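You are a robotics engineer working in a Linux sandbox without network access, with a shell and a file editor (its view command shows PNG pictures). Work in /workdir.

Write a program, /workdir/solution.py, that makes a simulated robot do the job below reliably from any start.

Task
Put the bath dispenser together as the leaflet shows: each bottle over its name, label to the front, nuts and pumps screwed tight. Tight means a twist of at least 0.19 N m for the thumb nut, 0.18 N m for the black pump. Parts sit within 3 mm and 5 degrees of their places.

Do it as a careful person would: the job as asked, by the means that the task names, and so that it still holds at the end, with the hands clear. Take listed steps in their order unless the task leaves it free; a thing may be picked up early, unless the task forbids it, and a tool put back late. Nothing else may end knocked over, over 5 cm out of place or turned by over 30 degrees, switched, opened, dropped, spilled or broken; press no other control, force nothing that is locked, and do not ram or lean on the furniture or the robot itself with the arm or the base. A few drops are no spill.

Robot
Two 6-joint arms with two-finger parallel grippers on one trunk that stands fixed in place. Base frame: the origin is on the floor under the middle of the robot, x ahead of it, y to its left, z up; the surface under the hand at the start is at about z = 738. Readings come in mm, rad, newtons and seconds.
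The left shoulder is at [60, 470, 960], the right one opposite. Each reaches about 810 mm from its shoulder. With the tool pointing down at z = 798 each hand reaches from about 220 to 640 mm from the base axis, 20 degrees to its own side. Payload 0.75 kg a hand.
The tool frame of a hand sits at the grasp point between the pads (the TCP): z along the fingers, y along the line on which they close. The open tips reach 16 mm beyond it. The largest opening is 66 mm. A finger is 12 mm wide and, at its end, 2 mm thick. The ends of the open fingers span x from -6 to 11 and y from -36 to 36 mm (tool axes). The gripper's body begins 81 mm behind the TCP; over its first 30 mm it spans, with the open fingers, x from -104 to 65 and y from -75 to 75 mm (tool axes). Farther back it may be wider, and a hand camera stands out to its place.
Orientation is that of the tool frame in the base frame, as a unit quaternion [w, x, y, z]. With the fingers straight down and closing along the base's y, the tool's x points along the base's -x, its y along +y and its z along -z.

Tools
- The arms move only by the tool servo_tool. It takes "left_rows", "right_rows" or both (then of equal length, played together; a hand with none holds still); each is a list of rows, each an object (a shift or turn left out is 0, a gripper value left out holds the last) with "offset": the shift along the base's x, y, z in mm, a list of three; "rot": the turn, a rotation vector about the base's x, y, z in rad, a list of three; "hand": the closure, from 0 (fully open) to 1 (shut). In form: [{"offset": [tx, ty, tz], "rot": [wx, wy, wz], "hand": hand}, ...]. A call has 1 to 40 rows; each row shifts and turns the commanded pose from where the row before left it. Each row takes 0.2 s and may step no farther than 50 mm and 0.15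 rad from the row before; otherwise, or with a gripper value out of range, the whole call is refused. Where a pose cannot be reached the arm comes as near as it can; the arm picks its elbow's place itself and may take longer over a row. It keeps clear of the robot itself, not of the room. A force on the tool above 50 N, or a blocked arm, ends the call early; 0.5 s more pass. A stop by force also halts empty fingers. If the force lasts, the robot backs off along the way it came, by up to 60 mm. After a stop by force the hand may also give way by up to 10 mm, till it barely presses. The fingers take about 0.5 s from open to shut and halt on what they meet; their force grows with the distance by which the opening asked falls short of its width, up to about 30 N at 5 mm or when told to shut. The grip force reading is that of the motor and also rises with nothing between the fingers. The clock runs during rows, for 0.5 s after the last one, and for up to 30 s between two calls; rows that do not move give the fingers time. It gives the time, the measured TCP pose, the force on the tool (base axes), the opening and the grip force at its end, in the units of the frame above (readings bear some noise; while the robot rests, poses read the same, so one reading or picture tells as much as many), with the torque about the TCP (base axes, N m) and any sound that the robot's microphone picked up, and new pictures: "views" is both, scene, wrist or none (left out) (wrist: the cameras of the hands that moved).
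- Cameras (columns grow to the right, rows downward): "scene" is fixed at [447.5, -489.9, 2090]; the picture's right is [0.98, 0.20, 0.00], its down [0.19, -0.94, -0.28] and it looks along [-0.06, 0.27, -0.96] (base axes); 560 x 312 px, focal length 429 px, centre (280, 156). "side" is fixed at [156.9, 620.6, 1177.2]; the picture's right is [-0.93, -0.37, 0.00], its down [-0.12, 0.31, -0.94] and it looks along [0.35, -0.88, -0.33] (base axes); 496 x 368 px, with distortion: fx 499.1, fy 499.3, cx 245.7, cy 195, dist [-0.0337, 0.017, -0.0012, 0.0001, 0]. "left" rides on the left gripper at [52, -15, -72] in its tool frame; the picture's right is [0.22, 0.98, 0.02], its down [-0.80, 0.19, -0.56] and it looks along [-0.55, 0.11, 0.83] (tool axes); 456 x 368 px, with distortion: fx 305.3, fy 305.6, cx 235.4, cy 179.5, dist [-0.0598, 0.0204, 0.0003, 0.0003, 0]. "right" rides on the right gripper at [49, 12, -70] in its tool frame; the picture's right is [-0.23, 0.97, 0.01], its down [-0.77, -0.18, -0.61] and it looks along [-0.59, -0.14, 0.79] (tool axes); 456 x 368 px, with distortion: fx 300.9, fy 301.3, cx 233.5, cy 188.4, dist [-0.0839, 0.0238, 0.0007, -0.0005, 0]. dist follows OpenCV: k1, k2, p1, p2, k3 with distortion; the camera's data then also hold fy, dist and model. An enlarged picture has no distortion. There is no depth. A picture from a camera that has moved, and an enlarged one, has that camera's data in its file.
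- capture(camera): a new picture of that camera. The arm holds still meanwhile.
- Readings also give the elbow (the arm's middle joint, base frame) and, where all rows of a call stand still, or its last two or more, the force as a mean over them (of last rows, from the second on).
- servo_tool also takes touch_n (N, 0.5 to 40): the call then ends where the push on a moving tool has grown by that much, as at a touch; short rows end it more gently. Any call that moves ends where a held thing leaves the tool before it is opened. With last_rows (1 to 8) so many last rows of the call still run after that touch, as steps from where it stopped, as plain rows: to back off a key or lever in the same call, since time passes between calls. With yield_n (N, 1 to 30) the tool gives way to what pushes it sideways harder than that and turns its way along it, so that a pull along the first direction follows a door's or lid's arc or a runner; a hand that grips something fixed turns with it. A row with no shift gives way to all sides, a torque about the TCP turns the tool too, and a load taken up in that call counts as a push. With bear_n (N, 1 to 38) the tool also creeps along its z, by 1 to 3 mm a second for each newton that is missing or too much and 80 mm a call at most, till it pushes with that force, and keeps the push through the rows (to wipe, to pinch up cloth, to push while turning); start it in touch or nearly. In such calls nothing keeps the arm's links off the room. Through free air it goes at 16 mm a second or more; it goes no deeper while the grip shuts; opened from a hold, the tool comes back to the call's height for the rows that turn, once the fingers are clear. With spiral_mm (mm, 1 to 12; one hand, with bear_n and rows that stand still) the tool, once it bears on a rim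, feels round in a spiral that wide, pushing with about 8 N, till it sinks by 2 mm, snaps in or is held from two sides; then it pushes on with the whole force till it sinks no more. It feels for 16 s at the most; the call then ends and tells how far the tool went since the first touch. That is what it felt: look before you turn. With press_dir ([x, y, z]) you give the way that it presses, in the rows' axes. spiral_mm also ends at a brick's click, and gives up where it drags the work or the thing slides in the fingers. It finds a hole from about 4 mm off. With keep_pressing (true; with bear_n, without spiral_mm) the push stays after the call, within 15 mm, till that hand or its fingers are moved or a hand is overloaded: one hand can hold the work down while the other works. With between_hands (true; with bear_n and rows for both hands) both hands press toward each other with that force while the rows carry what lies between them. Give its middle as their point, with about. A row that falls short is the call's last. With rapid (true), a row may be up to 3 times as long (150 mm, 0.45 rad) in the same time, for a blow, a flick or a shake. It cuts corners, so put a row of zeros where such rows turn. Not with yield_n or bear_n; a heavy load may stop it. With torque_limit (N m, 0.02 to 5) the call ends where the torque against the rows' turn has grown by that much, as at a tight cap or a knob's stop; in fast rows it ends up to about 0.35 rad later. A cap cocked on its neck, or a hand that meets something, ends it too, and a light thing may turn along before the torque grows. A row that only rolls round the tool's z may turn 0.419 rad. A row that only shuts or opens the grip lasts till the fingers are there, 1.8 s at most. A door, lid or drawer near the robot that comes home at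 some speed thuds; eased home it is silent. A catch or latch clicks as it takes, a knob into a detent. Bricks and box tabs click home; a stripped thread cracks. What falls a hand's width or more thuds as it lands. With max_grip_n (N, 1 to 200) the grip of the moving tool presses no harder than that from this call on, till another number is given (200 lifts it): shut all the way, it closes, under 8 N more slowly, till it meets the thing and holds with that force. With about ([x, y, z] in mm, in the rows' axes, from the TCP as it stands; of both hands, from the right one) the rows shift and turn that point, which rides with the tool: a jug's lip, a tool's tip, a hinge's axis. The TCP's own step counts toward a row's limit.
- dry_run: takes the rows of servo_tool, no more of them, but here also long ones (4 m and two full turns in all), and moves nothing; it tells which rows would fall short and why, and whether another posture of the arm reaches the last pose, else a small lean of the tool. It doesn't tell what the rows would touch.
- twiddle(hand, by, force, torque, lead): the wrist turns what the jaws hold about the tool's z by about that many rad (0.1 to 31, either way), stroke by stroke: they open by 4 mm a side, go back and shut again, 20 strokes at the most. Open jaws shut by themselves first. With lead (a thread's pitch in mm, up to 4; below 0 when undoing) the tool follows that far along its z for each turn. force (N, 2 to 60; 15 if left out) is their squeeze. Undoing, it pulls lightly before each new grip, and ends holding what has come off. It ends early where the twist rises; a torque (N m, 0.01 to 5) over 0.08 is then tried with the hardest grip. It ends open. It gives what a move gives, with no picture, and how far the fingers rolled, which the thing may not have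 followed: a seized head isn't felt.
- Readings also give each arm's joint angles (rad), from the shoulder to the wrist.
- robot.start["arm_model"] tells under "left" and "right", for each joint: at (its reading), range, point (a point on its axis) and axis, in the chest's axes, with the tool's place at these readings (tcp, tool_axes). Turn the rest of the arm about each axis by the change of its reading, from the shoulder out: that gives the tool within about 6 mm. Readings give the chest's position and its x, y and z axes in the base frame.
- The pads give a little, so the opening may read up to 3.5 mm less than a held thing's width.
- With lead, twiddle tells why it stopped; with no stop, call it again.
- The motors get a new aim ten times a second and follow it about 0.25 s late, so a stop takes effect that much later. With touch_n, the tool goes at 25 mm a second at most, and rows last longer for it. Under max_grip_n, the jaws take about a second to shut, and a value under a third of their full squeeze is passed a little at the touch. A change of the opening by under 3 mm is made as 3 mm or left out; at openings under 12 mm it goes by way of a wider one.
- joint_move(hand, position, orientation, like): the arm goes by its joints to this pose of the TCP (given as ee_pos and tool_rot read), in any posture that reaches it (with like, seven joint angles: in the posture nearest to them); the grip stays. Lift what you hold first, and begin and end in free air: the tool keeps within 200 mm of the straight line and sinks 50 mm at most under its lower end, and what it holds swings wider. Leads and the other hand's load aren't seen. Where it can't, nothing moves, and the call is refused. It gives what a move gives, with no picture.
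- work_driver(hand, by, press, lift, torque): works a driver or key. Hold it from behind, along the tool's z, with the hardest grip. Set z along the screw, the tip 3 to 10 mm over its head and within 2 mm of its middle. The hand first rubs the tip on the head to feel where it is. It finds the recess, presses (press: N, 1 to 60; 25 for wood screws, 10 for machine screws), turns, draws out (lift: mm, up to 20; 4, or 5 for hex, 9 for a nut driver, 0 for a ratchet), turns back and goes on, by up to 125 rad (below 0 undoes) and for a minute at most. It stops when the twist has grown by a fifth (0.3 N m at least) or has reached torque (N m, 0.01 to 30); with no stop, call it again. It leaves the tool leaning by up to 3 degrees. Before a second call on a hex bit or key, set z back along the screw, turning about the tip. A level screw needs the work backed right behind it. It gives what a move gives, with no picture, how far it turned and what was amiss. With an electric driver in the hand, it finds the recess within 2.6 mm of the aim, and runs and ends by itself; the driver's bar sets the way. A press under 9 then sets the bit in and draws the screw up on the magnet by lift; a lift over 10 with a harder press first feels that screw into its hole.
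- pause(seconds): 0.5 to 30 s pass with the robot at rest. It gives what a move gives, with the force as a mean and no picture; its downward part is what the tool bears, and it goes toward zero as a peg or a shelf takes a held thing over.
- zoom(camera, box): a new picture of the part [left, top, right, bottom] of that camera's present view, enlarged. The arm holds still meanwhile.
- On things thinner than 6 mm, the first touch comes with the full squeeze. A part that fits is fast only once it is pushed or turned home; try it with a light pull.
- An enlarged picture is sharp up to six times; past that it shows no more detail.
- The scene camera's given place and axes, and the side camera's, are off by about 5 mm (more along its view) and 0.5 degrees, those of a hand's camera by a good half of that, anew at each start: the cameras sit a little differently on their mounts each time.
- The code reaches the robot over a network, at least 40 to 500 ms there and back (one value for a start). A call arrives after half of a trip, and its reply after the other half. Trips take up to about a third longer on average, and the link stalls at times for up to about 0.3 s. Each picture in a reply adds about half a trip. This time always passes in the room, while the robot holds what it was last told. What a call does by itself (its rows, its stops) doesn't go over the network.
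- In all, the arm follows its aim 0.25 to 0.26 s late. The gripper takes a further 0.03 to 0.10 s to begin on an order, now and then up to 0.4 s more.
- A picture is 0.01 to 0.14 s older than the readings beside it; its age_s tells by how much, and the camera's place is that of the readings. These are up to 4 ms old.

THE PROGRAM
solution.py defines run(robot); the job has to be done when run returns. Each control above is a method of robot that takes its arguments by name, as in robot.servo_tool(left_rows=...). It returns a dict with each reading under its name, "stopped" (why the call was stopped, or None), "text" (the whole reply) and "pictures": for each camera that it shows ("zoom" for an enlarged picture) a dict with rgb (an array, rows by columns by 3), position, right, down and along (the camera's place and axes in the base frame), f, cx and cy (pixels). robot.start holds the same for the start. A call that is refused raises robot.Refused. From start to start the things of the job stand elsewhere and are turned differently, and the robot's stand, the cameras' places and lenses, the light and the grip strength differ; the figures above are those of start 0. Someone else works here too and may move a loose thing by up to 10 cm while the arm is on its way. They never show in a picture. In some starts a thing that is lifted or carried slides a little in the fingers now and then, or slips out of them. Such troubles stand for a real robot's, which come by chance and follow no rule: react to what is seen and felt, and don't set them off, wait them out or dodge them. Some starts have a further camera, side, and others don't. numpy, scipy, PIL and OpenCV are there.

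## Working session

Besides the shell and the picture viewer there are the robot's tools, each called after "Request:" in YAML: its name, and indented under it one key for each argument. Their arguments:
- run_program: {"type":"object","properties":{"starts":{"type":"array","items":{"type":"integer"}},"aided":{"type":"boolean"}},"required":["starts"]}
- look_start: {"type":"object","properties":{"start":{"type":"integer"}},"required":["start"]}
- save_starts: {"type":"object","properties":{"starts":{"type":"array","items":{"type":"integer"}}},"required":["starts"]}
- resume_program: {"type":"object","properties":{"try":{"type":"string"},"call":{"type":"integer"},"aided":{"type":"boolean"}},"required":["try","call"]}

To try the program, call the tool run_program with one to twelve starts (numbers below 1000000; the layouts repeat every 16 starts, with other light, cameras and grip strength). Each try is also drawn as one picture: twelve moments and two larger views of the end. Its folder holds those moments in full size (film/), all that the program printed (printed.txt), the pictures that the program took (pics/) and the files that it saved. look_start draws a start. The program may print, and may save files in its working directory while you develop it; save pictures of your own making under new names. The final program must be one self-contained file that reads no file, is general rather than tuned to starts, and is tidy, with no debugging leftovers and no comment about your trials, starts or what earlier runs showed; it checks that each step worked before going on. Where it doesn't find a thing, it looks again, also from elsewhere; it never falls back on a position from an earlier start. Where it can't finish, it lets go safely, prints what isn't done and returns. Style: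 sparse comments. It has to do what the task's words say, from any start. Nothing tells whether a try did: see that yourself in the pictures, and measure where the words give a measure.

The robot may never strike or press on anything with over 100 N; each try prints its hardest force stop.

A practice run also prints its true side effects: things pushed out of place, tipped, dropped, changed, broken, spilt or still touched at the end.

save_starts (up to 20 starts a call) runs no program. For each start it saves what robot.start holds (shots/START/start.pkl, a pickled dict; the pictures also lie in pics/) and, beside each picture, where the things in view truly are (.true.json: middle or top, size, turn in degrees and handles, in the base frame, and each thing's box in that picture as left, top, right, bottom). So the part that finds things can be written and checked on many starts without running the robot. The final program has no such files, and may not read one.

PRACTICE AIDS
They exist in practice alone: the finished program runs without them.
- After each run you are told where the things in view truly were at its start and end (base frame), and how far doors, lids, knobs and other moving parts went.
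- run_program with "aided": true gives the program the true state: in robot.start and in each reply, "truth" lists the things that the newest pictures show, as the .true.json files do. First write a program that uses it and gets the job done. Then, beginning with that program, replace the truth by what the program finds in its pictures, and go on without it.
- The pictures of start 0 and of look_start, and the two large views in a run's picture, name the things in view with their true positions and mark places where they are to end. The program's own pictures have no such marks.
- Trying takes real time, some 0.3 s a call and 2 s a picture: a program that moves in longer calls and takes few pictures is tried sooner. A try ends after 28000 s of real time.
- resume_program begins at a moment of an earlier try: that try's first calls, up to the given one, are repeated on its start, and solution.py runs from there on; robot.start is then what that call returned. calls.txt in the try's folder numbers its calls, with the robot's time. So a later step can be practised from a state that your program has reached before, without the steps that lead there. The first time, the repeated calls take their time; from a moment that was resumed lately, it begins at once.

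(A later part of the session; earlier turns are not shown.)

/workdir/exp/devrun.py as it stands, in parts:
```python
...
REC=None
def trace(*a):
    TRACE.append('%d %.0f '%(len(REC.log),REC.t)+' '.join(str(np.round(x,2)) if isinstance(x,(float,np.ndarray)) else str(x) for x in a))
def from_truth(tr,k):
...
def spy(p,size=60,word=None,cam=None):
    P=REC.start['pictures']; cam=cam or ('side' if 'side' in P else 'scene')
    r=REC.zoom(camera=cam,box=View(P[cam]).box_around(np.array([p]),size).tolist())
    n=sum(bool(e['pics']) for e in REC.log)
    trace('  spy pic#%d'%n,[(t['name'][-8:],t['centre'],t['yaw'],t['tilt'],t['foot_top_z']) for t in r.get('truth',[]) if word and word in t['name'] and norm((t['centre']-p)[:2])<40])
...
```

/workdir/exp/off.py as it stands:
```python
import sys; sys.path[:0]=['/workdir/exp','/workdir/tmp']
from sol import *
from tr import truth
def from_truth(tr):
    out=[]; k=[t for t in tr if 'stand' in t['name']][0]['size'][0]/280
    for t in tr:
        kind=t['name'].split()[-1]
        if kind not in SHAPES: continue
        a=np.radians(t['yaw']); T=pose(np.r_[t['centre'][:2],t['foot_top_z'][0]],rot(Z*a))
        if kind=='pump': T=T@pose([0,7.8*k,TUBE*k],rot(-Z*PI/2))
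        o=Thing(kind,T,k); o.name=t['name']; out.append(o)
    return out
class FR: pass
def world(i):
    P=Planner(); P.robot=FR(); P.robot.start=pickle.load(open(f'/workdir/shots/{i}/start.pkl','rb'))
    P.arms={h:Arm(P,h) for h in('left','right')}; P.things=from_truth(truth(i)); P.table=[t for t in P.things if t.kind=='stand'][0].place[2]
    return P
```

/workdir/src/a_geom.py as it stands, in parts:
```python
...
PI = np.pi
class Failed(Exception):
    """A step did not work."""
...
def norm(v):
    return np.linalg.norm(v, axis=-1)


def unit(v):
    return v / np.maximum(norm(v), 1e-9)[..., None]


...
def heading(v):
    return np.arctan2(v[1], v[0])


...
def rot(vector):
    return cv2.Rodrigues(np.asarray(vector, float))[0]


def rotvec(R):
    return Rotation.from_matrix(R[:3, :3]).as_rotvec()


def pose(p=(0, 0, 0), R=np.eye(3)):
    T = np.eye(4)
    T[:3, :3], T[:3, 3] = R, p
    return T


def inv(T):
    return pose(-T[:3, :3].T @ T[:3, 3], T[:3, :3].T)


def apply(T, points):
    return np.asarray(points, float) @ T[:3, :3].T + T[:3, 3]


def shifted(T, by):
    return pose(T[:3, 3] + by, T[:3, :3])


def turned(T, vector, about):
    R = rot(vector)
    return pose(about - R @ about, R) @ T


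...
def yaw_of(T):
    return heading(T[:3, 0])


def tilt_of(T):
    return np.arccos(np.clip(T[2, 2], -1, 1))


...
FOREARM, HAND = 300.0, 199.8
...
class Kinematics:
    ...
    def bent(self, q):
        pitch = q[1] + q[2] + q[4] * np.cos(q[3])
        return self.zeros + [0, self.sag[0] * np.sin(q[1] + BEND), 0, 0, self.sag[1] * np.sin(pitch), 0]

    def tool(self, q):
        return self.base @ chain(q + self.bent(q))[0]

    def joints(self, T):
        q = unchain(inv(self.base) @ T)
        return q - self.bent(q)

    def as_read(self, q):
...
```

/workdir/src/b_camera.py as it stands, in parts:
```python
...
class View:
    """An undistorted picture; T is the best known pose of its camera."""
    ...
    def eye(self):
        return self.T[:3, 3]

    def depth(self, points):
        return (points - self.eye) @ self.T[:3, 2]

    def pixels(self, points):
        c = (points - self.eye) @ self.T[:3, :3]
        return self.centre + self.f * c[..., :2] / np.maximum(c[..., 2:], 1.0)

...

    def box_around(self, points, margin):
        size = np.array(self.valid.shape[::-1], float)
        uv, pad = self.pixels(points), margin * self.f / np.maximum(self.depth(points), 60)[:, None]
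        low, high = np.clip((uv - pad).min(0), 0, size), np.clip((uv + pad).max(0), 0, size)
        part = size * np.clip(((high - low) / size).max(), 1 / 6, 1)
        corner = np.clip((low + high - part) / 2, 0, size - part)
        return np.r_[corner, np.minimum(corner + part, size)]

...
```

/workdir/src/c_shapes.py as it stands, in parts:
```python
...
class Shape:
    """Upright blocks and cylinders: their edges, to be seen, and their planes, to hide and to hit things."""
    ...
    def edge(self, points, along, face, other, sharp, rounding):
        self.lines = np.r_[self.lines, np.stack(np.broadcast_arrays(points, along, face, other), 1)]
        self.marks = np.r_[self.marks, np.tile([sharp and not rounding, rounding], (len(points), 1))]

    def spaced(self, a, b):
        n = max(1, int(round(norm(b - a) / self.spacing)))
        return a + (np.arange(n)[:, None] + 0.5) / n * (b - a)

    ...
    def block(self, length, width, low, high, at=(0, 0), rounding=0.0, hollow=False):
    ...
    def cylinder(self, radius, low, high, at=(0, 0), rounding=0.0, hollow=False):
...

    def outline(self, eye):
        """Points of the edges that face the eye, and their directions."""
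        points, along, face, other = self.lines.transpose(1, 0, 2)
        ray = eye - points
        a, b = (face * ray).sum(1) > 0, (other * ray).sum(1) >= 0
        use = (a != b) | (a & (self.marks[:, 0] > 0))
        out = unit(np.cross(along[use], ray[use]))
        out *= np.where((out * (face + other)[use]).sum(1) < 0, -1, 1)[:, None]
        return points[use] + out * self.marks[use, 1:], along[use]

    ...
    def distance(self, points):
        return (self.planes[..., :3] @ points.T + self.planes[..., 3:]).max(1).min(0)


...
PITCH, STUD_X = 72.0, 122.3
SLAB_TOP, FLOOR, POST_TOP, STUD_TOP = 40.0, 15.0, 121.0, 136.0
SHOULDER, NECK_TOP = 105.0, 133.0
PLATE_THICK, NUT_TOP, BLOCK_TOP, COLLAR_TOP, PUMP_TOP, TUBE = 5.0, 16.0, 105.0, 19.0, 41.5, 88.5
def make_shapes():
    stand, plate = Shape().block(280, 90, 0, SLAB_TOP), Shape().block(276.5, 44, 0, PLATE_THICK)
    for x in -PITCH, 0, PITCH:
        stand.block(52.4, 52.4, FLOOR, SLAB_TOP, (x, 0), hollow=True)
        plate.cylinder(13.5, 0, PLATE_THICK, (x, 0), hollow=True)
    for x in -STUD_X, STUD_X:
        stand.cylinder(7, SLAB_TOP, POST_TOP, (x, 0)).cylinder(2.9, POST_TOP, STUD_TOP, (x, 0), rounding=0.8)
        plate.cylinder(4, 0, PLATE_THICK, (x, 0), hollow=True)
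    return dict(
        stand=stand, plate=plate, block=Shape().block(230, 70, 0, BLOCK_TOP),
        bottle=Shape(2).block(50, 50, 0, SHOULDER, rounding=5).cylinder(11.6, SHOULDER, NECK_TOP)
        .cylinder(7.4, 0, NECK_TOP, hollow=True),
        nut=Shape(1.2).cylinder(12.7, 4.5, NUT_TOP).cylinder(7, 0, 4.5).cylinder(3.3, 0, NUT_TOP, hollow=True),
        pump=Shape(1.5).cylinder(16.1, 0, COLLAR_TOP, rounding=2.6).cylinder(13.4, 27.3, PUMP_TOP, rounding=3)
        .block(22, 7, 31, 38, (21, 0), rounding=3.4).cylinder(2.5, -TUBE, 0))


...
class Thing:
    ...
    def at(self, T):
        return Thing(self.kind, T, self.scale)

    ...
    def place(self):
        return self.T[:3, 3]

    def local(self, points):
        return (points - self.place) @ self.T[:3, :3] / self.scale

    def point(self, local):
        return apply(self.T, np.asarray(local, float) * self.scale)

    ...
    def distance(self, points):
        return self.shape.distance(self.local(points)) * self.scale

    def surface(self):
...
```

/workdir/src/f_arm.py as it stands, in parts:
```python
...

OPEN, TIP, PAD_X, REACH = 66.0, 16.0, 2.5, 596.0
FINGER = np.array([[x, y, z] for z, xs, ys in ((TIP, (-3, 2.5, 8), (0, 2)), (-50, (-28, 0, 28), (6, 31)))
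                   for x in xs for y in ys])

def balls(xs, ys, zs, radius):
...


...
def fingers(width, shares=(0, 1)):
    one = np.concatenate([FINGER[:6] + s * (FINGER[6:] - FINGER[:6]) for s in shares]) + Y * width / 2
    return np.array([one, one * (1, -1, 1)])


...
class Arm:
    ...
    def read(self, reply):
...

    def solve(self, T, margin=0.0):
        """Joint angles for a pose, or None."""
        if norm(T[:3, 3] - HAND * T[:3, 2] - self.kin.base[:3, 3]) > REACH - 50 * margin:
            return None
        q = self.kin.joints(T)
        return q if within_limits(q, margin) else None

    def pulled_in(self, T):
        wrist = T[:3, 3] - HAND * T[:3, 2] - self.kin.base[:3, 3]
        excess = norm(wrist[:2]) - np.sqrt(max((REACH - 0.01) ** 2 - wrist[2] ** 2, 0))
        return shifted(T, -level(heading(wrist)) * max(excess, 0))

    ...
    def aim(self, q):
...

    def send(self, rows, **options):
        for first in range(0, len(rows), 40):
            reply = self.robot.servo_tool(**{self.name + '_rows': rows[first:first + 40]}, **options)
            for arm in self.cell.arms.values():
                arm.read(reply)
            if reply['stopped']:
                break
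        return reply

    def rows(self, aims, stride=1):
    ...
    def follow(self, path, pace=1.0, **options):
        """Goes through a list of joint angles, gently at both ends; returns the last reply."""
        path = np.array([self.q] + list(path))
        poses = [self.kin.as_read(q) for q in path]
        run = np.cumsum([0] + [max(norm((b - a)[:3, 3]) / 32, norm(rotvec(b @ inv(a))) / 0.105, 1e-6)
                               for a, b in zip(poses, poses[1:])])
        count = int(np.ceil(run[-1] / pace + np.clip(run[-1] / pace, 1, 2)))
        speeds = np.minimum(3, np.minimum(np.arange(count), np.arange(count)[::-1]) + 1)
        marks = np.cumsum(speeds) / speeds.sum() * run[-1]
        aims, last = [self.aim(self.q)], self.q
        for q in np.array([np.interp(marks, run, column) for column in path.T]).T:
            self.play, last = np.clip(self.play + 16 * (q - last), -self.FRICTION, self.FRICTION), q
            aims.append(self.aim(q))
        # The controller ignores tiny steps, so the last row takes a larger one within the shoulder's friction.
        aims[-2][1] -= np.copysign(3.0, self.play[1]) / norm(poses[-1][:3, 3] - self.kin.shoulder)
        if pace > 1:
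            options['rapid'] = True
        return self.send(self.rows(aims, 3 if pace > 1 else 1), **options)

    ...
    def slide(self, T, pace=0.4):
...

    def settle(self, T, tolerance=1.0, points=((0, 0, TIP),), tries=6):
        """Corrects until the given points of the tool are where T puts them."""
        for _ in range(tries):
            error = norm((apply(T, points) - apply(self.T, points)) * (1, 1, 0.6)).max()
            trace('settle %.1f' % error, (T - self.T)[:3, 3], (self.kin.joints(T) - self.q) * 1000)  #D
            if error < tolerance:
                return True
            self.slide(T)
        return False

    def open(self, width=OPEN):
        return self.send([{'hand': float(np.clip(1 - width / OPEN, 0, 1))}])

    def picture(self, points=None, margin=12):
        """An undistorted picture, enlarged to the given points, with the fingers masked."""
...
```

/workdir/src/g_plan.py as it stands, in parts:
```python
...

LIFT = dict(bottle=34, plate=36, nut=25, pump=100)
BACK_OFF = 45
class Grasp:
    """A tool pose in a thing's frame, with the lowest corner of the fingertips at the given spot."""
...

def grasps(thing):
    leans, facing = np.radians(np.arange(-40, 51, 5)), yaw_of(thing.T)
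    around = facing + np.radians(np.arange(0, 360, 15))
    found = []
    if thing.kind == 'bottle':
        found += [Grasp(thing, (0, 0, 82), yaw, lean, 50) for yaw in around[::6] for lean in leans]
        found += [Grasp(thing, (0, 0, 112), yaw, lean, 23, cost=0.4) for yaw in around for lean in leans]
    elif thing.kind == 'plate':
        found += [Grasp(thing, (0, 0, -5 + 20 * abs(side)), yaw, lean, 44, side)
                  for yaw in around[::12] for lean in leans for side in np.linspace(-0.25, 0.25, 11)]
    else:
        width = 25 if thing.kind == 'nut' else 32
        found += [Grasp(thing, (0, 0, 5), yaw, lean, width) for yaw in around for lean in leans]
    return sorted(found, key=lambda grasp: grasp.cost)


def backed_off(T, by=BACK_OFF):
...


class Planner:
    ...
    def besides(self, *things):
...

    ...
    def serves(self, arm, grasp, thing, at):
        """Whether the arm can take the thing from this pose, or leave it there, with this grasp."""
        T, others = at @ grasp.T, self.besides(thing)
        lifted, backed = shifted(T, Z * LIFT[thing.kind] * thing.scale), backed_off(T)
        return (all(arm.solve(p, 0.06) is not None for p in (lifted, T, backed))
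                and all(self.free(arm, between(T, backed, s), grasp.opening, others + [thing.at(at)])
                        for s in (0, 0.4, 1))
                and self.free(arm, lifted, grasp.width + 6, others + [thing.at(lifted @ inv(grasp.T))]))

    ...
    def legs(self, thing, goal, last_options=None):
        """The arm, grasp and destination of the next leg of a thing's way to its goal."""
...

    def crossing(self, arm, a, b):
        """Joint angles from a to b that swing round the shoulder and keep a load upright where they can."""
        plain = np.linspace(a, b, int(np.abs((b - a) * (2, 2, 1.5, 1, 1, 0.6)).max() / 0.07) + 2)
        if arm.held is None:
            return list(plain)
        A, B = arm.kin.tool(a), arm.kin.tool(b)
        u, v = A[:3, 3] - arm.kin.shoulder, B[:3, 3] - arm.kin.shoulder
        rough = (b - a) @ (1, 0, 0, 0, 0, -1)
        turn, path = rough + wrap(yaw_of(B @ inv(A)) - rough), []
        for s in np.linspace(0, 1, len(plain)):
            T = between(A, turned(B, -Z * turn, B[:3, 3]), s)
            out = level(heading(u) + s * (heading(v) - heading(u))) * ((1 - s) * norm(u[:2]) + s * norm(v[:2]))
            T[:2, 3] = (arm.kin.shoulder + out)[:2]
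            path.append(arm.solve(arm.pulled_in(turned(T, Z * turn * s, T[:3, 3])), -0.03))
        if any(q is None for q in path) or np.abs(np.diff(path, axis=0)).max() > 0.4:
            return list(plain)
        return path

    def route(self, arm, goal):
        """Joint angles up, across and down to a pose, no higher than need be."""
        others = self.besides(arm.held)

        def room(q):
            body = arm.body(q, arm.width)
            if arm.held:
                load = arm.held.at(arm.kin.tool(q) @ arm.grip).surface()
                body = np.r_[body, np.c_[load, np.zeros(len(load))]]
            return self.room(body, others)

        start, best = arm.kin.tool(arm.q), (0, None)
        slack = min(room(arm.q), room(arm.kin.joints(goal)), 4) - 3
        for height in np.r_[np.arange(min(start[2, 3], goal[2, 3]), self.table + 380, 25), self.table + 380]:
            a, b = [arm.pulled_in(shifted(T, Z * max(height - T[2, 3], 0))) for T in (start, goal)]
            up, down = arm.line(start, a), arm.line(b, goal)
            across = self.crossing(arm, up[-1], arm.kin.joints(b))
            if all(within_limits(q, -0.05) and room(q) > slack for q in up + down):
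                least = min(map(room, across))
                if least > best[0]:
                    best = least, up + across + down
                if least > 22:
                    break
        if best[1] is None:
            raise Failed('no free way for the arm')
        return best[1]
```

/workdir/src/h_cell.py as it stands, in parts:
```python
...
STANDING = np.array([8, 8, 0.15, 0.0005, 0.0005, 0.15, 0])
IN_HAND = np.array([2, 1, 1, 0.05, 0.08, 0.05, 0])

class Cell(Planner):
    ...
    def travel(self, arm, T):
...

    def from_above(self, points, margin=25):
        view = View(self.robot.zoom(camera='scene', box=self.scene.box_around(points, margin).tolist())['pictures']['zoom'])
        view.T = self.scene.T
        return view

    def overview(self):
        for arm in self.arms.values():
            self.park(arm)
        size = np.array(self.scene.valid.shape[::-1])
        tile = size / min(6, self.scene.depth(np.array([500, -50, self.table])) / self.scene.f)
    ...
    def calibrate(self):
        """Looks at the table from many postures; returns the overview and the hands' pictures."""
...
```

View /workdir/tmp/m.png

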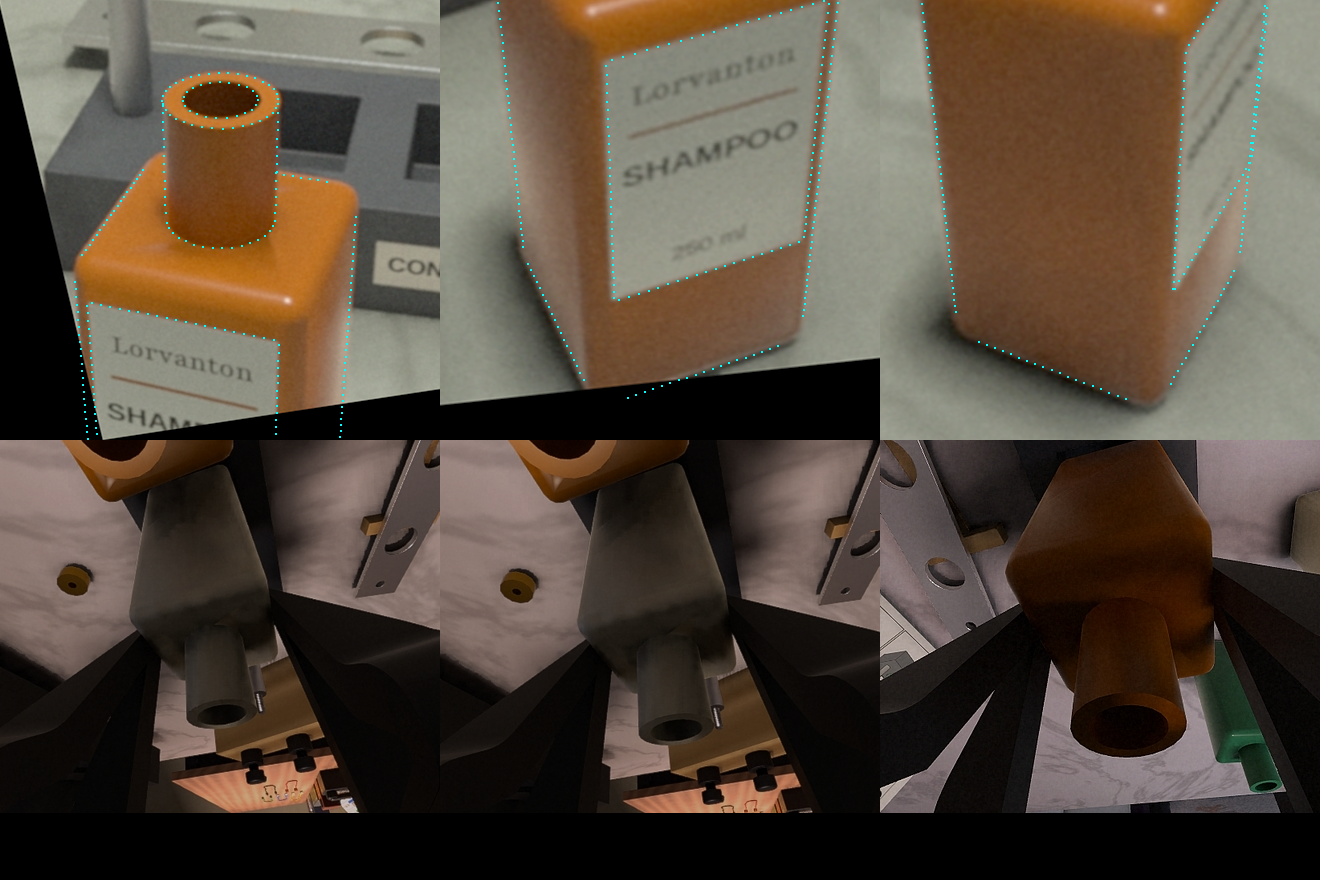

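```bash
cd /workdir && python3 - <<'E'
s=open('src/f_arm.py').read()
s=s.replace("OPEN, TIP, PAD_X, REACH = 66.0, 16.0, 2.5, 596.0","OPEN, TIP, PAD_X, REACH = 66.0, 16.0, 2.5, 595.0\nSHOULDER_JOINT = np.eye(6)[1]")
s=s.replace('''FINGER = np.array([[x, y, z] for z, xs, ys in ((TIP, (-3, 2.5, 8), (0, 2)), (-50, (-28, 0, 28), (6, 31)))
                   for x in xs for y in ys])''','''FINGER = np.array([[[x, y, z] for x in np.linspace(*xs, 5) for y in ys]
                   for z, xs, ys in ((TIP, (-3, 8), (0, 2)), (-50, (-28, 28), (6, 31)))])''')
s=s.replace("[FINGER[:6] + s * (FINGER[6:] - FINGER[:6]) for s in shares]","[FINGER[0] + s * (FINGER[1] - FINGER[0]) for s in shares]")
s=s.replace('''    def pulled_in(self, T):
        wrist = T[:3, 3] - HAND * T[:3, 2] - self.kin.base[:3, 3]
        excess = norm(wrist[:2]) - np.sqrt(max((REACH - 0.01) ** 2 - wrist[2] ** 2, 0))''','''    def pulled_in(self, T, reach=REACH):
        wrist = self.wrist(T)
        excess = norm(wrist[:2]) - np.sqrt(max(reach ** 2 - wrist[2] ** 2, 0))''')
s=s.replace('''    def solve(self, T, margin=0.0):
        """Joint angles for a pose, or None."""
        if norm(T[:3, 3] - HAND * T[:3, 2] - self.kin.base[:3, 3]) > REACH - 50 * margin:''','''    def wrist(self, T):
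        return T[:3, 3] - HAND * T[:3, 2] - self.kin.base[:3, 3]

    def solve(self, T, margin=0.0):
        """Joint angles for a pose, or None."""
        if norm(self.wrist(T)) > REACH - 50 * margin:''')
s=s.replace('''            if reply['stopped']:
                break
''','''            if reply['stopped']:
                self.play = self.play + self.q - self.aim(self.q)
                break
''')
s=s.replace('''        run = np.cumsum([0] + [max(norm((b - a)[:3, 3]) / 32, norm(rotvec(b @ inv(a))) / 0.105, 1e-6)
                               for a, b in zip(poses, poses[1:])])''','''        folding = np.abs(np.diff(path[:, 2])) / np.clip(0.1 * path[1:, 2] - 0.02, 0.03, 0.2)
        run = np.cumsum([0] + [max(norm((b - a)[:3, 3]) / 32, norm(rotvec(b @ inv(a))) / 0.105, fold, 1e-6)
                               for a, b, fold in zip(poses, poses[1:], folding)])''')
s=s.replace('''        aims, last = [self.aim(self.q)], self.q
''','''        aims, last = [self.aim(self.q)], self.q
        self.play = self.play * (np.ptp(path, axis=0) > 0)
''')
a=s.index('    def settle('); b=s.index('    def open(')
s=s[:a]+'''    def lever(self):
        return norm((self.T[:3, 3] - self.kin.shoulder)[:2])

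    def settle(self, T, above=0.0, tolerance=0.8, points=((PAD_X, 0, TIP),), tries=8):
        """Lines the given points of the tool up so that the shoulder alone lowers them to where T puts them.
        Small errors are taken up by the wrist, whose steps are the finest."""
        T = self.kin.tool(self.kin.joints(T) - SHOULDER_JOINT * above / self.lever())

        def gap(a, b):
            return np.r_[((apply(b, points) - apply(a, points)) * (1, 1, 0.3)).ravel(), 25 * rotvec(b @ inv(a))]

        for _ in range(tries):
            here, error = self.kin.tool(self.q), gap(self.T, T)
            slopes = np.array([gap(here, self.kin.tool(self.q + e)) for e in np.eye(6) * 1e-4]).T / 1e-4
            sink = slopes[:, 1] @ error / (slopes[:, 1] @ slopes[:, 1])
            aside = norm((error - sink * slopes[:, 1]).reshape(-1, 3))
            trace('settle %.1f %.1f %.1f' % (aside[:-1].max(), aside[-1] / 25 * 57.3, sink * self.lever()))  #D
            if aside.max() < tolerance and abs(sink) * self.lever() < 1 + 0.3 * above:
                return True
            for free in [1, 3, 4, 5], [0, 1, 3, 4, 5], [1, 2, 3, 4, 5], list(range(6)):
                step = np.zeros(6)
                step[free] = np.linalg.lstsq(slopes[:, free], error, rcond=None)[0]
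                if norm(error - slopes @ step) < 0.6 * tolerance:
                    break
            step[1] *= abs(step[1]) * self.lever() > 0.8 + 0.25 * above
            self.follow([self.q + step * (np.abs(step) > 0.0008)], 0.4)
        return False

    def lower(self, z, press=6.0):
        """Lowers the tool to a height by the shoulder; gives up once it presses. Returns what is left."""
        owed = 0.0
        while self.T[2, 3] > z + 0.6 and owed < press:
            before = self.T[2, 3]
            step = min(before - z, 8, press + 2 - owed)
            if self.follow([self.q + SHOULDER_JOINT * step / self.lever()], 0.2)['stopped']:
                return self.T[2, 3] - z
            owed = max(owed + step - (before - self.T[2, 3]), 0)
            trace('lower %.1f owed %.1f' % (self.T[2, 3] - z, owed), self.force)  #D
        self.play[1] += max(owed - 2, 0) / self.lever()
        return self.T[2, 3] - z

    def shut(self):
        self.send([{'hand': 1.0}])

'''+s[b:]
open('src/f_arm.py','w').write(s)

s=open('src/a_geom.py').read()
s=s.replace('''        return q - self.bent(q)
''','''        return q - self.bent(q - self.zeros)
''')
open('src/a_geom.py','w').write(s)

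s=open('src/c_shapes.py').read()
s=s.replace('''    def outline(self, eye):
        """Points''','''    def sticker(self, width, low, high, y):
        corners = np.array([[-width / 2, y, low], [width / 2, y, low], [width / 2, y, high], [-width / 2, y, high]])
        for a, b in zip(corners, np.roll(corners, 1, 0)):
            self.edge(self.spaced(a, b), unit(b - a), -Y, -Y, True, 0)
        return self

    def outline(self, eye):
        """Points''')
s=s.replace("40.0, 15.0, 121.0, 136.0","40.0, 14.8, 121.0, 136.0").replace("SHOULDER, NECK_TOP = 105.0, 133.0","BODY_TOP, NECK_TOP = 105.3, 133.3")
s=s.replace('''block(50, 50, 0, SHOULDER, rounding=5).cylinder(11.6, SHOULDER, NECK_TOP)
        .cylinder(7.4, 0, NECK_TOP, hollow=True),''','''block(50, 50, -0.5, BODY_TOP, rounding=6).cylinder(11.6, BODY_TOP, NECK_TOP)
        .cylinder(7.4, 0, NECK_TOP, hollow=True).sticker(40.4, 35.5, 96.5, -25.3),''')
s=s.replace(".cylinder(2.5, -TUBE, 0))",".cylinder(2.5, -TUBE, 0),\n        spout=Shape().block(16, 9, 26, 41, (26, 0)))")
open('src/c_shapes.py','w').write(s)

s=open('src/g_plan.py').read()
s=s.replace("(0, 0, -5 + 20 * abs(side))","(0, 0, -2.5 + 8 * abs(side))")
s=s.replace("LIFT = dict(bottle=34, plate=36, nut=25, pump=100)","LIFT = dict(bottle=38, plate=40, nut=20, pump=102)")
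s=s.replace('''        return (all(arm.solve(p, 0.06) is not None for p in (lifted, T, backed))
''','''        return (all(arm.solve(p, 0.06) is not None for p in (lifted, T, backed)) and grasp.spares(thing)
''')
s=s.replace('''

def grasps(thing):''','''
    def spares(self, thing):
        """Whether the fingers pass a pump's spout."""
        if thing.kind != 'pump':
            return True
        pads = apply(self.T, fingers(self.width - 2, np.linspace(0, 1, 12)).reshape(-1, 3))
        swept = np.concatenate([pads + (backed_off(self.T, by) - self.T)[:3, 3] for by in (0, 12, 24, 36)])
        return Thing('spout', pose(), thing.scale).distance(swept).min() > 1.5


def grasps(thing):''')
s=s.replace('''            a, b = [arm.pulled_in(shifted(T, Z * max(height - T[2, 3], 0))) for T in (start, goal)]''','''            a, b = [arm.pulled_in(shifted(T, Z * rise), max(norm(arm.wrist(T)) - 0.3 * rise, 570))
                    for T in (start, goal) for rise in [max(height - T[2, 3], 0)]]''')
s=s.replace("arm.pulled_in(turned(T, Z * turn * s, T[:3, 3])), -0.03)","arm.pulled_in(turned(T, Z * turn * s, T[:3, 3]), reach), -0.05)")
s=s.replace("        rough = (b - a) @ (1, 0, 0, 0, 0, -1)\n","        rough, reach = (b - a) @ (1, 0, 0, 0, 0, -1), max(norm(arm.wrist(A)), norm(arm.wrist(B)), 570)\n")
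s=s.replace('''    def crossing(self, arm, a, b):''','''    def sweeps(self, thing):
        """The arm, lean and falling run of tool yaws that suit best to screw a thing down."""
        others, best = self.besides(thing), (0, None)
        for lean, arm in itertools.product(np.radians([0, 8, 15, 20, 25, 30, 35, 40]), self.arms.values()):
            run = []
            for yaw in heading(thing.place - arm.kin.shoulder) + np.radians(np.arange(165, -166, -5)):
                grasp = screw_grasp(thing, yaw, lean)
                T = thing.T @ grasp.T
                fits = (norm(arm.wrist(T)) < REACH - 7 and arm.solve(backed_off(T)) is not None
                        and self.free(arm, T, grasp.opening, others))
                run = run + [yaw] if fits else []
                worth = min(len(run), 44) * (1 - lean) + 0.01 * len(run)
                if len(run) > 8 and worth > best[0]:
                    best = worth, (arm, lean, run)
        if best[1] is None:
            raise Failed(f'the {thing.kind} cannot be turned')
        return best[1]

    def crossing(self, arm, a, b):''')
s=s.replace('''        width = 25 if thing.kind == 'nut' else 32
        found += [Grasp(thing, (0, 0, 5), yaw, lean, width) for yaw in around for lean in leans]''','''        found += [screw_grasp(thing, yaw, lean) for yaw in around for lean in leans]''')
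s=s.replace('''def grasps(thing):''','''def screw_grasp(thing, yaw, lean):
    return Grasp(thing, (0, 0, 5 - 4 * abs(lean)), yaw, lean, 25 if thing.kind == 'nut' else 32)


def grasps(thing):''')
open('src/g_plan.py','w').write(s)

s=open('src/b_camera.py').read()
s=s.replace('''    def box_around(self''','''    def cover_balls(self, balls):
        for (u, v), r in zip(self.pixels(balls[:, :3]), (balls[:, 3] + 8) * self.f / self.depth(balls[:, :3])):
            cv2.circle(self.valid, (int(u), int(v)), int(r), 0, -1)

    def box_around(self''')
open('src/b_camera.py','w').write(s)
s=open('src/h_cell.py').read()
s=s.replace('''        view.T = self.scene.T
        return view

    def overview''','''        view.T = self.scene.T
        for arm in self.arms.values():
            body = arm.body(arm.q, arm.width)
            view.cover_balls(np.r_[body, np.linspace(body[-1] + (0, 0, 0, 25), np.r_[arm.kin.shoulder, 55], 8)])
        return view

    def overview''')
s=s.replace("IN_HAND = np.array([2, 1, 1, 0.05, 0.08, 0.05, 0])","IN_HAND = np.array([1.5, 0.3, 1.0, 0.01, 0.05, 0.005, 0])")
open('src/h_cell.py','w').write(s)
E
cat >> exp/devrun.py <<'E'
def rel(a,b):
    d=inv(a)@b; return np.r_[d[:3,3],np.degrees(rotvec(d))].round(1)
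FITS=[]; _vi=View.__init__
def _vi2(s,data,arm=None): _vi(s,data,arm); s.n=len(REC.log) if REC else 0
View.__init__=_vi2
_fit=fit
def fit(thing,views,others,spread,pivot=None,**k):
    T=thing.T; r=_fit(thing,views,others,spread,pivot,**k)
    if len(views)<5: FITS.append(dict(n=len(REC.log),kind=thing.kind,T0=T,T=thing.T,k=thing.scale,others=[(o.kind,o.T) for o in others],spread=spread,pivot=pivot,kw=k,r=r,views=[dict(n=v.n,T=v.T,name=v.name,valid=np.packbits(v.valid)) for v in views]))
    return (round(r[0],2),r[1])
_run=run
def run(robot):
    try: _run(robot)
    finally: pickle.dump(FITS,open('fits.pkl','wb'))
E
cat > exp/e6.py <<'E'
def setup(robot):
    C=Cell(robot); ov,views=C.calibrate(); tr=robot.start['truth']
    k=[t for t in tr if 'locking' in t['name']][0]['size'][0]/276
    C.things=from_truth(tr,k); K=lambda k:[t for t in C.things if t.kind==k]
    if not K('block'):
        p=np.array([t.place for t in K('pump')]); C.things.append(Thing('block',pose(p.mean(0)-Z*k*BLOCK_TOP,rot(Z*heading(p[2]-p[0]))),k))
    else: K('block')[0].T=K('block')[0].T@pose(R=rot(Z*PI/2))
    dz=C.table-K('bottle')[0].place[2]
    for t in C.things: t.T=shifted(t.T,dz*Z)
    S=K('stand')[0]; trace('stand',fit(S,[ov]+views,C.besides(S),STANDING+np.eye(7)[6]*0.02,reaches=(5,4,3,2,1,1)),k,S.scale)
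    for t in C.besides(S):
        t.scale=S.scale; T=t.T; trace('init',t.kind,fit(t,[ov]+views,C.besides(t),STANDING+np.eye(7)[2]*(t.kind=='plate'),reaches=(5,4,3,2,1,1)),rel(T,t.T))
    return C,S,K
def pick(C,arm,t,g):
    C.travel(arm,backed_off(t.T@g.T)); arm.open()
    v=arm.picture(t.surface()); T=t.T; trace('look',t.kind,arm.name,g.lean,g.width,fit(t,[v,C.from_above(t.surface())],C.besides(t),STANDING),rel(T,t.T))
    T=t.T@g.T; arm.open(g.opening); arm.slide(backed_off(T,8)); arm.settle(T,6,1.0); arm.lower(T[2,3])
    arm.shut(); arm.held,arm.grip=t,inv(arm.T)@t.T; arm.grip[1,3]=inv(g.T)[1,3]; arm.grip[:3,:3]=g.T[:3,:3].T
    trace('gripped',arm.width,rel(T,arm.T))
    arm.slide(shifted(arm.T,Z*LIFT[t.kind]*t.scale),0.3); trace('lifted',arm.width,arm.force); inhand(C,arm)
def inhand(C,arm):
    t=arm.held; v=arm.picture(t.surface(),8); T=t.T
    trace('inhand',fit(t,[v,C.from_above(t.surface())],C.besides(t),IN_HAND,arm.T@pose([PAD_X,0,TIP-3])),rel(T,t.T),'tilt',np.degrees(tilt_of(t.T))); arm.grip=inv(arm.T)@t.T
def stand(C,arm,S):
    T=S.T; trace('stand',fit(S,[arm.picture(),C.from_above(S.surface())],C.besides(S),STANDING,reaches=(4,3,2,1.4,1,.6,.4)),rel(T,S.T))
    for t in C.things:
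        if getattr(t,'on',0): t.T=S.T@inv(T)@t.T
def put(C,arm,S,local,entry,keys):
    t=arm.held; goal=lambda: pose(S.point(local[:3,3]),S.T[:3,:3]@local[:3,:3]); at=lambda h: shifted(goal(),h*Z)@inv(arm.grip)
    for i,(e,key) in enumerate(zip(entry,keys)):
        e*=S.scale; pts=lambda: apply(arm.grip,np.array(key)*t.scale)
        if i==0: C.travel(arm,at(e+16)); stand(C,arm,S)
        else: arm.slide(at(e+10),0.25)
        inhand(C,arm); ok=arm.settle(at(e),7,0.45,pts(),12); trace('aligned',ok,rel(goal(),t.T)); spy(apply(arm.T,pts()[0]),40,t.kind)
        left=arm.lower(at(max(e-9,-2))[2,3]); trace('entered',left,rel(goal(),t.T))
        if t.place[2]-goal()[2,3]>e-2.5: spy(apply(arm.T,pts()[0]),40,t.kind); raise Failed('blocked')
    if e>16: arm.slide(at(6),0.2)
    left=arm.lower(at(-2)[2,3]) if e>7 else left; trace('seated',left,rel(goal(),t.T),arm.force)
    t.on=1
    return goal()
def release(C,arm,g,goal):
    t=arm.held; arm.follow([arm.q]); arm.open(g.opening); arm.held=None; trace('opened',rel(goal,arm.T@arm.grip))
    arm.slide(backed_off(arm.T)); arm.open(); t.T=goal if t.kind!='pump' else t.T
    trace('placed',fit(t,[arm.picture(t.surface()),C.from_above(t.surface())],C.besides(t),STANDING+[0,0,3,0,0,0,0]),rel(goal,t.T)); spy(t.place,90,t.kind)
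def twist(arm,n=1):
    v=[]
    for i in range(n):
        if i: arm.send([{}])
        v.append(arm.torque@arm.T[:3,2]/arm.T[2,2])
    return np.array(v)
def screw(C,S,t,local):
    arm,lean,yaws=C.sweeps(t); trace('sweeps',arm.name,lean,len(yaws)*5); total=0; pitch=1 if t.kind=='nut' else 3
    up=lambda z,yaw: pose(np.r_[S.point(local)[:2],z],rot(Z*yaw)); t.T=up(t.place[2],yaw_of(t.T)); P=lambda y: t.T@screw_grasp(t,y,lean).T
    for i in range(40):
        ys=list(itertools.dropwhile(lambda y: not screw_grasp(t,y,lean).spares(t),yaws)); g=screw_grasp(t,ys[0],lean)
        if i==0 or t.kind=='pump':
            if i: arm.slide(backed_off(arm.T),0.8)
            C.travel(arm,backed_off(P(ys[0]))); arm.open(g.opening); stand(C,arm,S); t.T=up(t.place[2],yaw_of(t.T)); T=t.T
            trace(' seen',fit(t,[arm.picture(t.point([[0,0,15]]),40)],C.besides(t),np.array([.1,.1,3,.001,.001,.2*(t.kind=='pump'),0])),rel(T,t.T),'z',S.local(t.place)[2]); arm.slide(backed_off(P(ys[0]),5),0.7)
        else:
            arm.follow([arm.kin.joints(shifted(P(y),5*Z)) for y in yaws[::-1] if y>=here-0.01],2)
            if i%3==0: T=t.T; trace(' seen',fit(t,[arm.picture(t.surface())],C.besides(t),np.array([.05,.05,3,.001,.001,0,0])),rel(T,t.T),'z',S.local(t.place)[2])
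        T=P(ys[0]); arm.settle(T,4,1.0); arm.lower(T[2,3]); arm.shut(); T0=arm.T; w=arm.width
        c=t.place; A=arm.kin.tool(arm.q); path=lambda a: arm.kin.joints(shifted(turned(A,-Z*a,c),-Z*(pitch*a/2/PI+1.0)))
        o=arm.follow([path(a) for a in ys[0]-np.array(ys[1:])],1.0,torque_limit=0.12)
        done=lambda: (yaw_of(T0@inv(arm.T))+0.2)%(2*PI)-0.2
        trace('stroke',i,'%.0f of %.0f'%(np.degrees(done()),np.degrees(ys[0]-ys[-1])),twist(arm),w,arm.width,arm.force,apply(arm.T@inv(T0),c)-c); tight=False
        if o['stopped']:
            arm.send([{}]); trace('  after',apply(arm.T@inv(T0),c)-c,twist(arm),arm.force)
            while done()+0.05<ys[0]-ys[-1]+0.08 and not tight and arm.width>15:
                arm.follow([path(done()+0.08)],0.5); tw=twist(arm,4); tight=tw.mean()>0.29; trace('  step %.0f'%np.degrees(done()),tw,arm.width,apply(arm.T@inv(T0),c)-c); spy(c+10*Z,35,t.kind)
        a=done(); total+=a; here=ys[0]-a; t.T=shifted(turned(t.T,-Z*a,c),-Z*pitch*a/2/PI); lost=arm.width<15
        arm.follow([arm.q]); arm.open(g.opening)
        if tight or lost: break
    arm.slide(backed_off(arm.T)); arm.open(); trace('screwed',tight,total/2/PI); spy(c+10*Z,35,t.kind); stand(C,arm,S)
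    trace(' seen',fit(t,[arm.picture(t.point([[0,0,15]]),40)],C.besides(t),np.array([.1,.1,3,.001,.001,.2*(t.kind=='pump'),0])),'z',S.local(t.place)[2])
def bring(C,S,t,local,entry,keys):
    for leg in range(2):
        goal=pose(S.point(local[:3,3]),S.T[:3,:3]@local[:3,:3]); arm,g,to=C.legs(t,goal); pick(C,arm,t,g)
        if to is goal: release(C,arm,g,put(C,arm,S,local,entry,keys)); break
        T=to@inv(arm.grip); C.travel(arm,shifted(T,22*Z)); arm.settle(T,10,2); arm.lower(T[2,3]-2); release(C,arm,g,to)
def main(robot):
    C,S,K=setup(robot); r=C.arms['right']; o=['sha','con','bod']
    b=K('bottle')[1]; bring(C,S,b,pose((0,0,FLOOR)),[25],[[(25,25,0),(-25,-25,0)]])
    p=K('plate')[0]
    try: bring(C,S,p,pose((0,0,POST_TOP),rot(Z*PI*(p.T[1,0]>0))),[27,15],[[(122,0,0),(-122,0,0)]]*2)
    except Failed as e:
        trace('FAILED',e)
        if 'reach' not in str(e): raise
    t=K('pump')[1]; bring(C,S,t,pose((0,0,FLOOR+NECK_TOP-12),S.T[:3,:3].T@t.T[:3,:3]),[12+TUBE,12],[[(0,0,-TUBE)],[(0,0,0)]]); screw(C,S,t,(0,0,0))
    t=min(K('nut'),key=lambda n:n.place[0]); bring(C,S,t,pose((STUD_X,0,STUD_TOP-4.5),S.T[:3,:3].T@t.T[:3,:3]),[4.5],[[(0,0,0)]]); screw(C,S,t,(STUD_X,0,0))
E
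python3 build.py exp/devrun.py exp/e6.py && cat > /tmp/x.py <<'E'
import sys; sys.path[:0]=['/workdir/exp']
from off import *
for i in range(16):
    P=world(i); K=lambda k:[t for t in P.things if t.kind==k]; S=K('stand')[0]; out=[]; t0=time.time()
    jobs=[(b,(x,0,FLOOR)) for b,x in zip(K('bottle'),(PITCH,0,-PITCH))]+[(K('plate')[0],(0,0,POST_TOP))]+[(n,(x,0,131)) for n,x in zip(K('nut'),(-STUD_X,STUD_X))]+[(n,(x,0,140)) for n,x in zip(K('pump'),(0,-PITCH,PITCH))]
    for t,p in jobs:
        t.T=pose(S.point(p),S.T[:3,:3])
        if t.kind in('nut','pump'):
            try: a,l,y=P.sweeps(t); out.append('%s%d:%d'%(a.name[0],round(np.degrees(l)),len(y)*5-5))
            except Failed: out.append('FAIL')
    print(i,*['%-9s'%o for o in out],round(time.time()-t0),flush=True)
E
python3 /tmp/x.py
```

```text
0 r20:120   r0:330    r0:330    r8:170    r15:165   1
1 l25:100   r0:330    r8:150    r25:80    r20:190   1
2 l20:120   r0:330    l30:90    l25:110   r15:135   1
3 l25:110   r0:330    r15:130   l30:90    r8:150    1
4 l8:130    r0:330    r25:100   l25:110   r20:105   1
5 l20:120   r0:330    r0:330    r15:130   r15:185   1
6 l0:330    r20:140   l25:100   l0:330    r20:80    1
7 l20:110   r0:330    r30:80    l30:100   r20:110   1
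8 r15:120   r0:330    r0:330    r0:330    r20:195   1
9 r35:100   r0:330    r0:330    r20:100   r15:205   1
10 l0:330    r0:330    r20:110   l20:130   r0:120    1
11 l20:100   r0:330    r25:100   l30:90    r15:125   1
12 r0:330    r0:330    r0:330    r0:330    r8:175    2
13 l0:330    r0:330    r15:140   l20:120   r15:165   1
14 r30:70    r0:330    r0:330    r25:110   r8:170    1
15 l0:330    r0:330    l20:100   l8:150    r15:130   1
```

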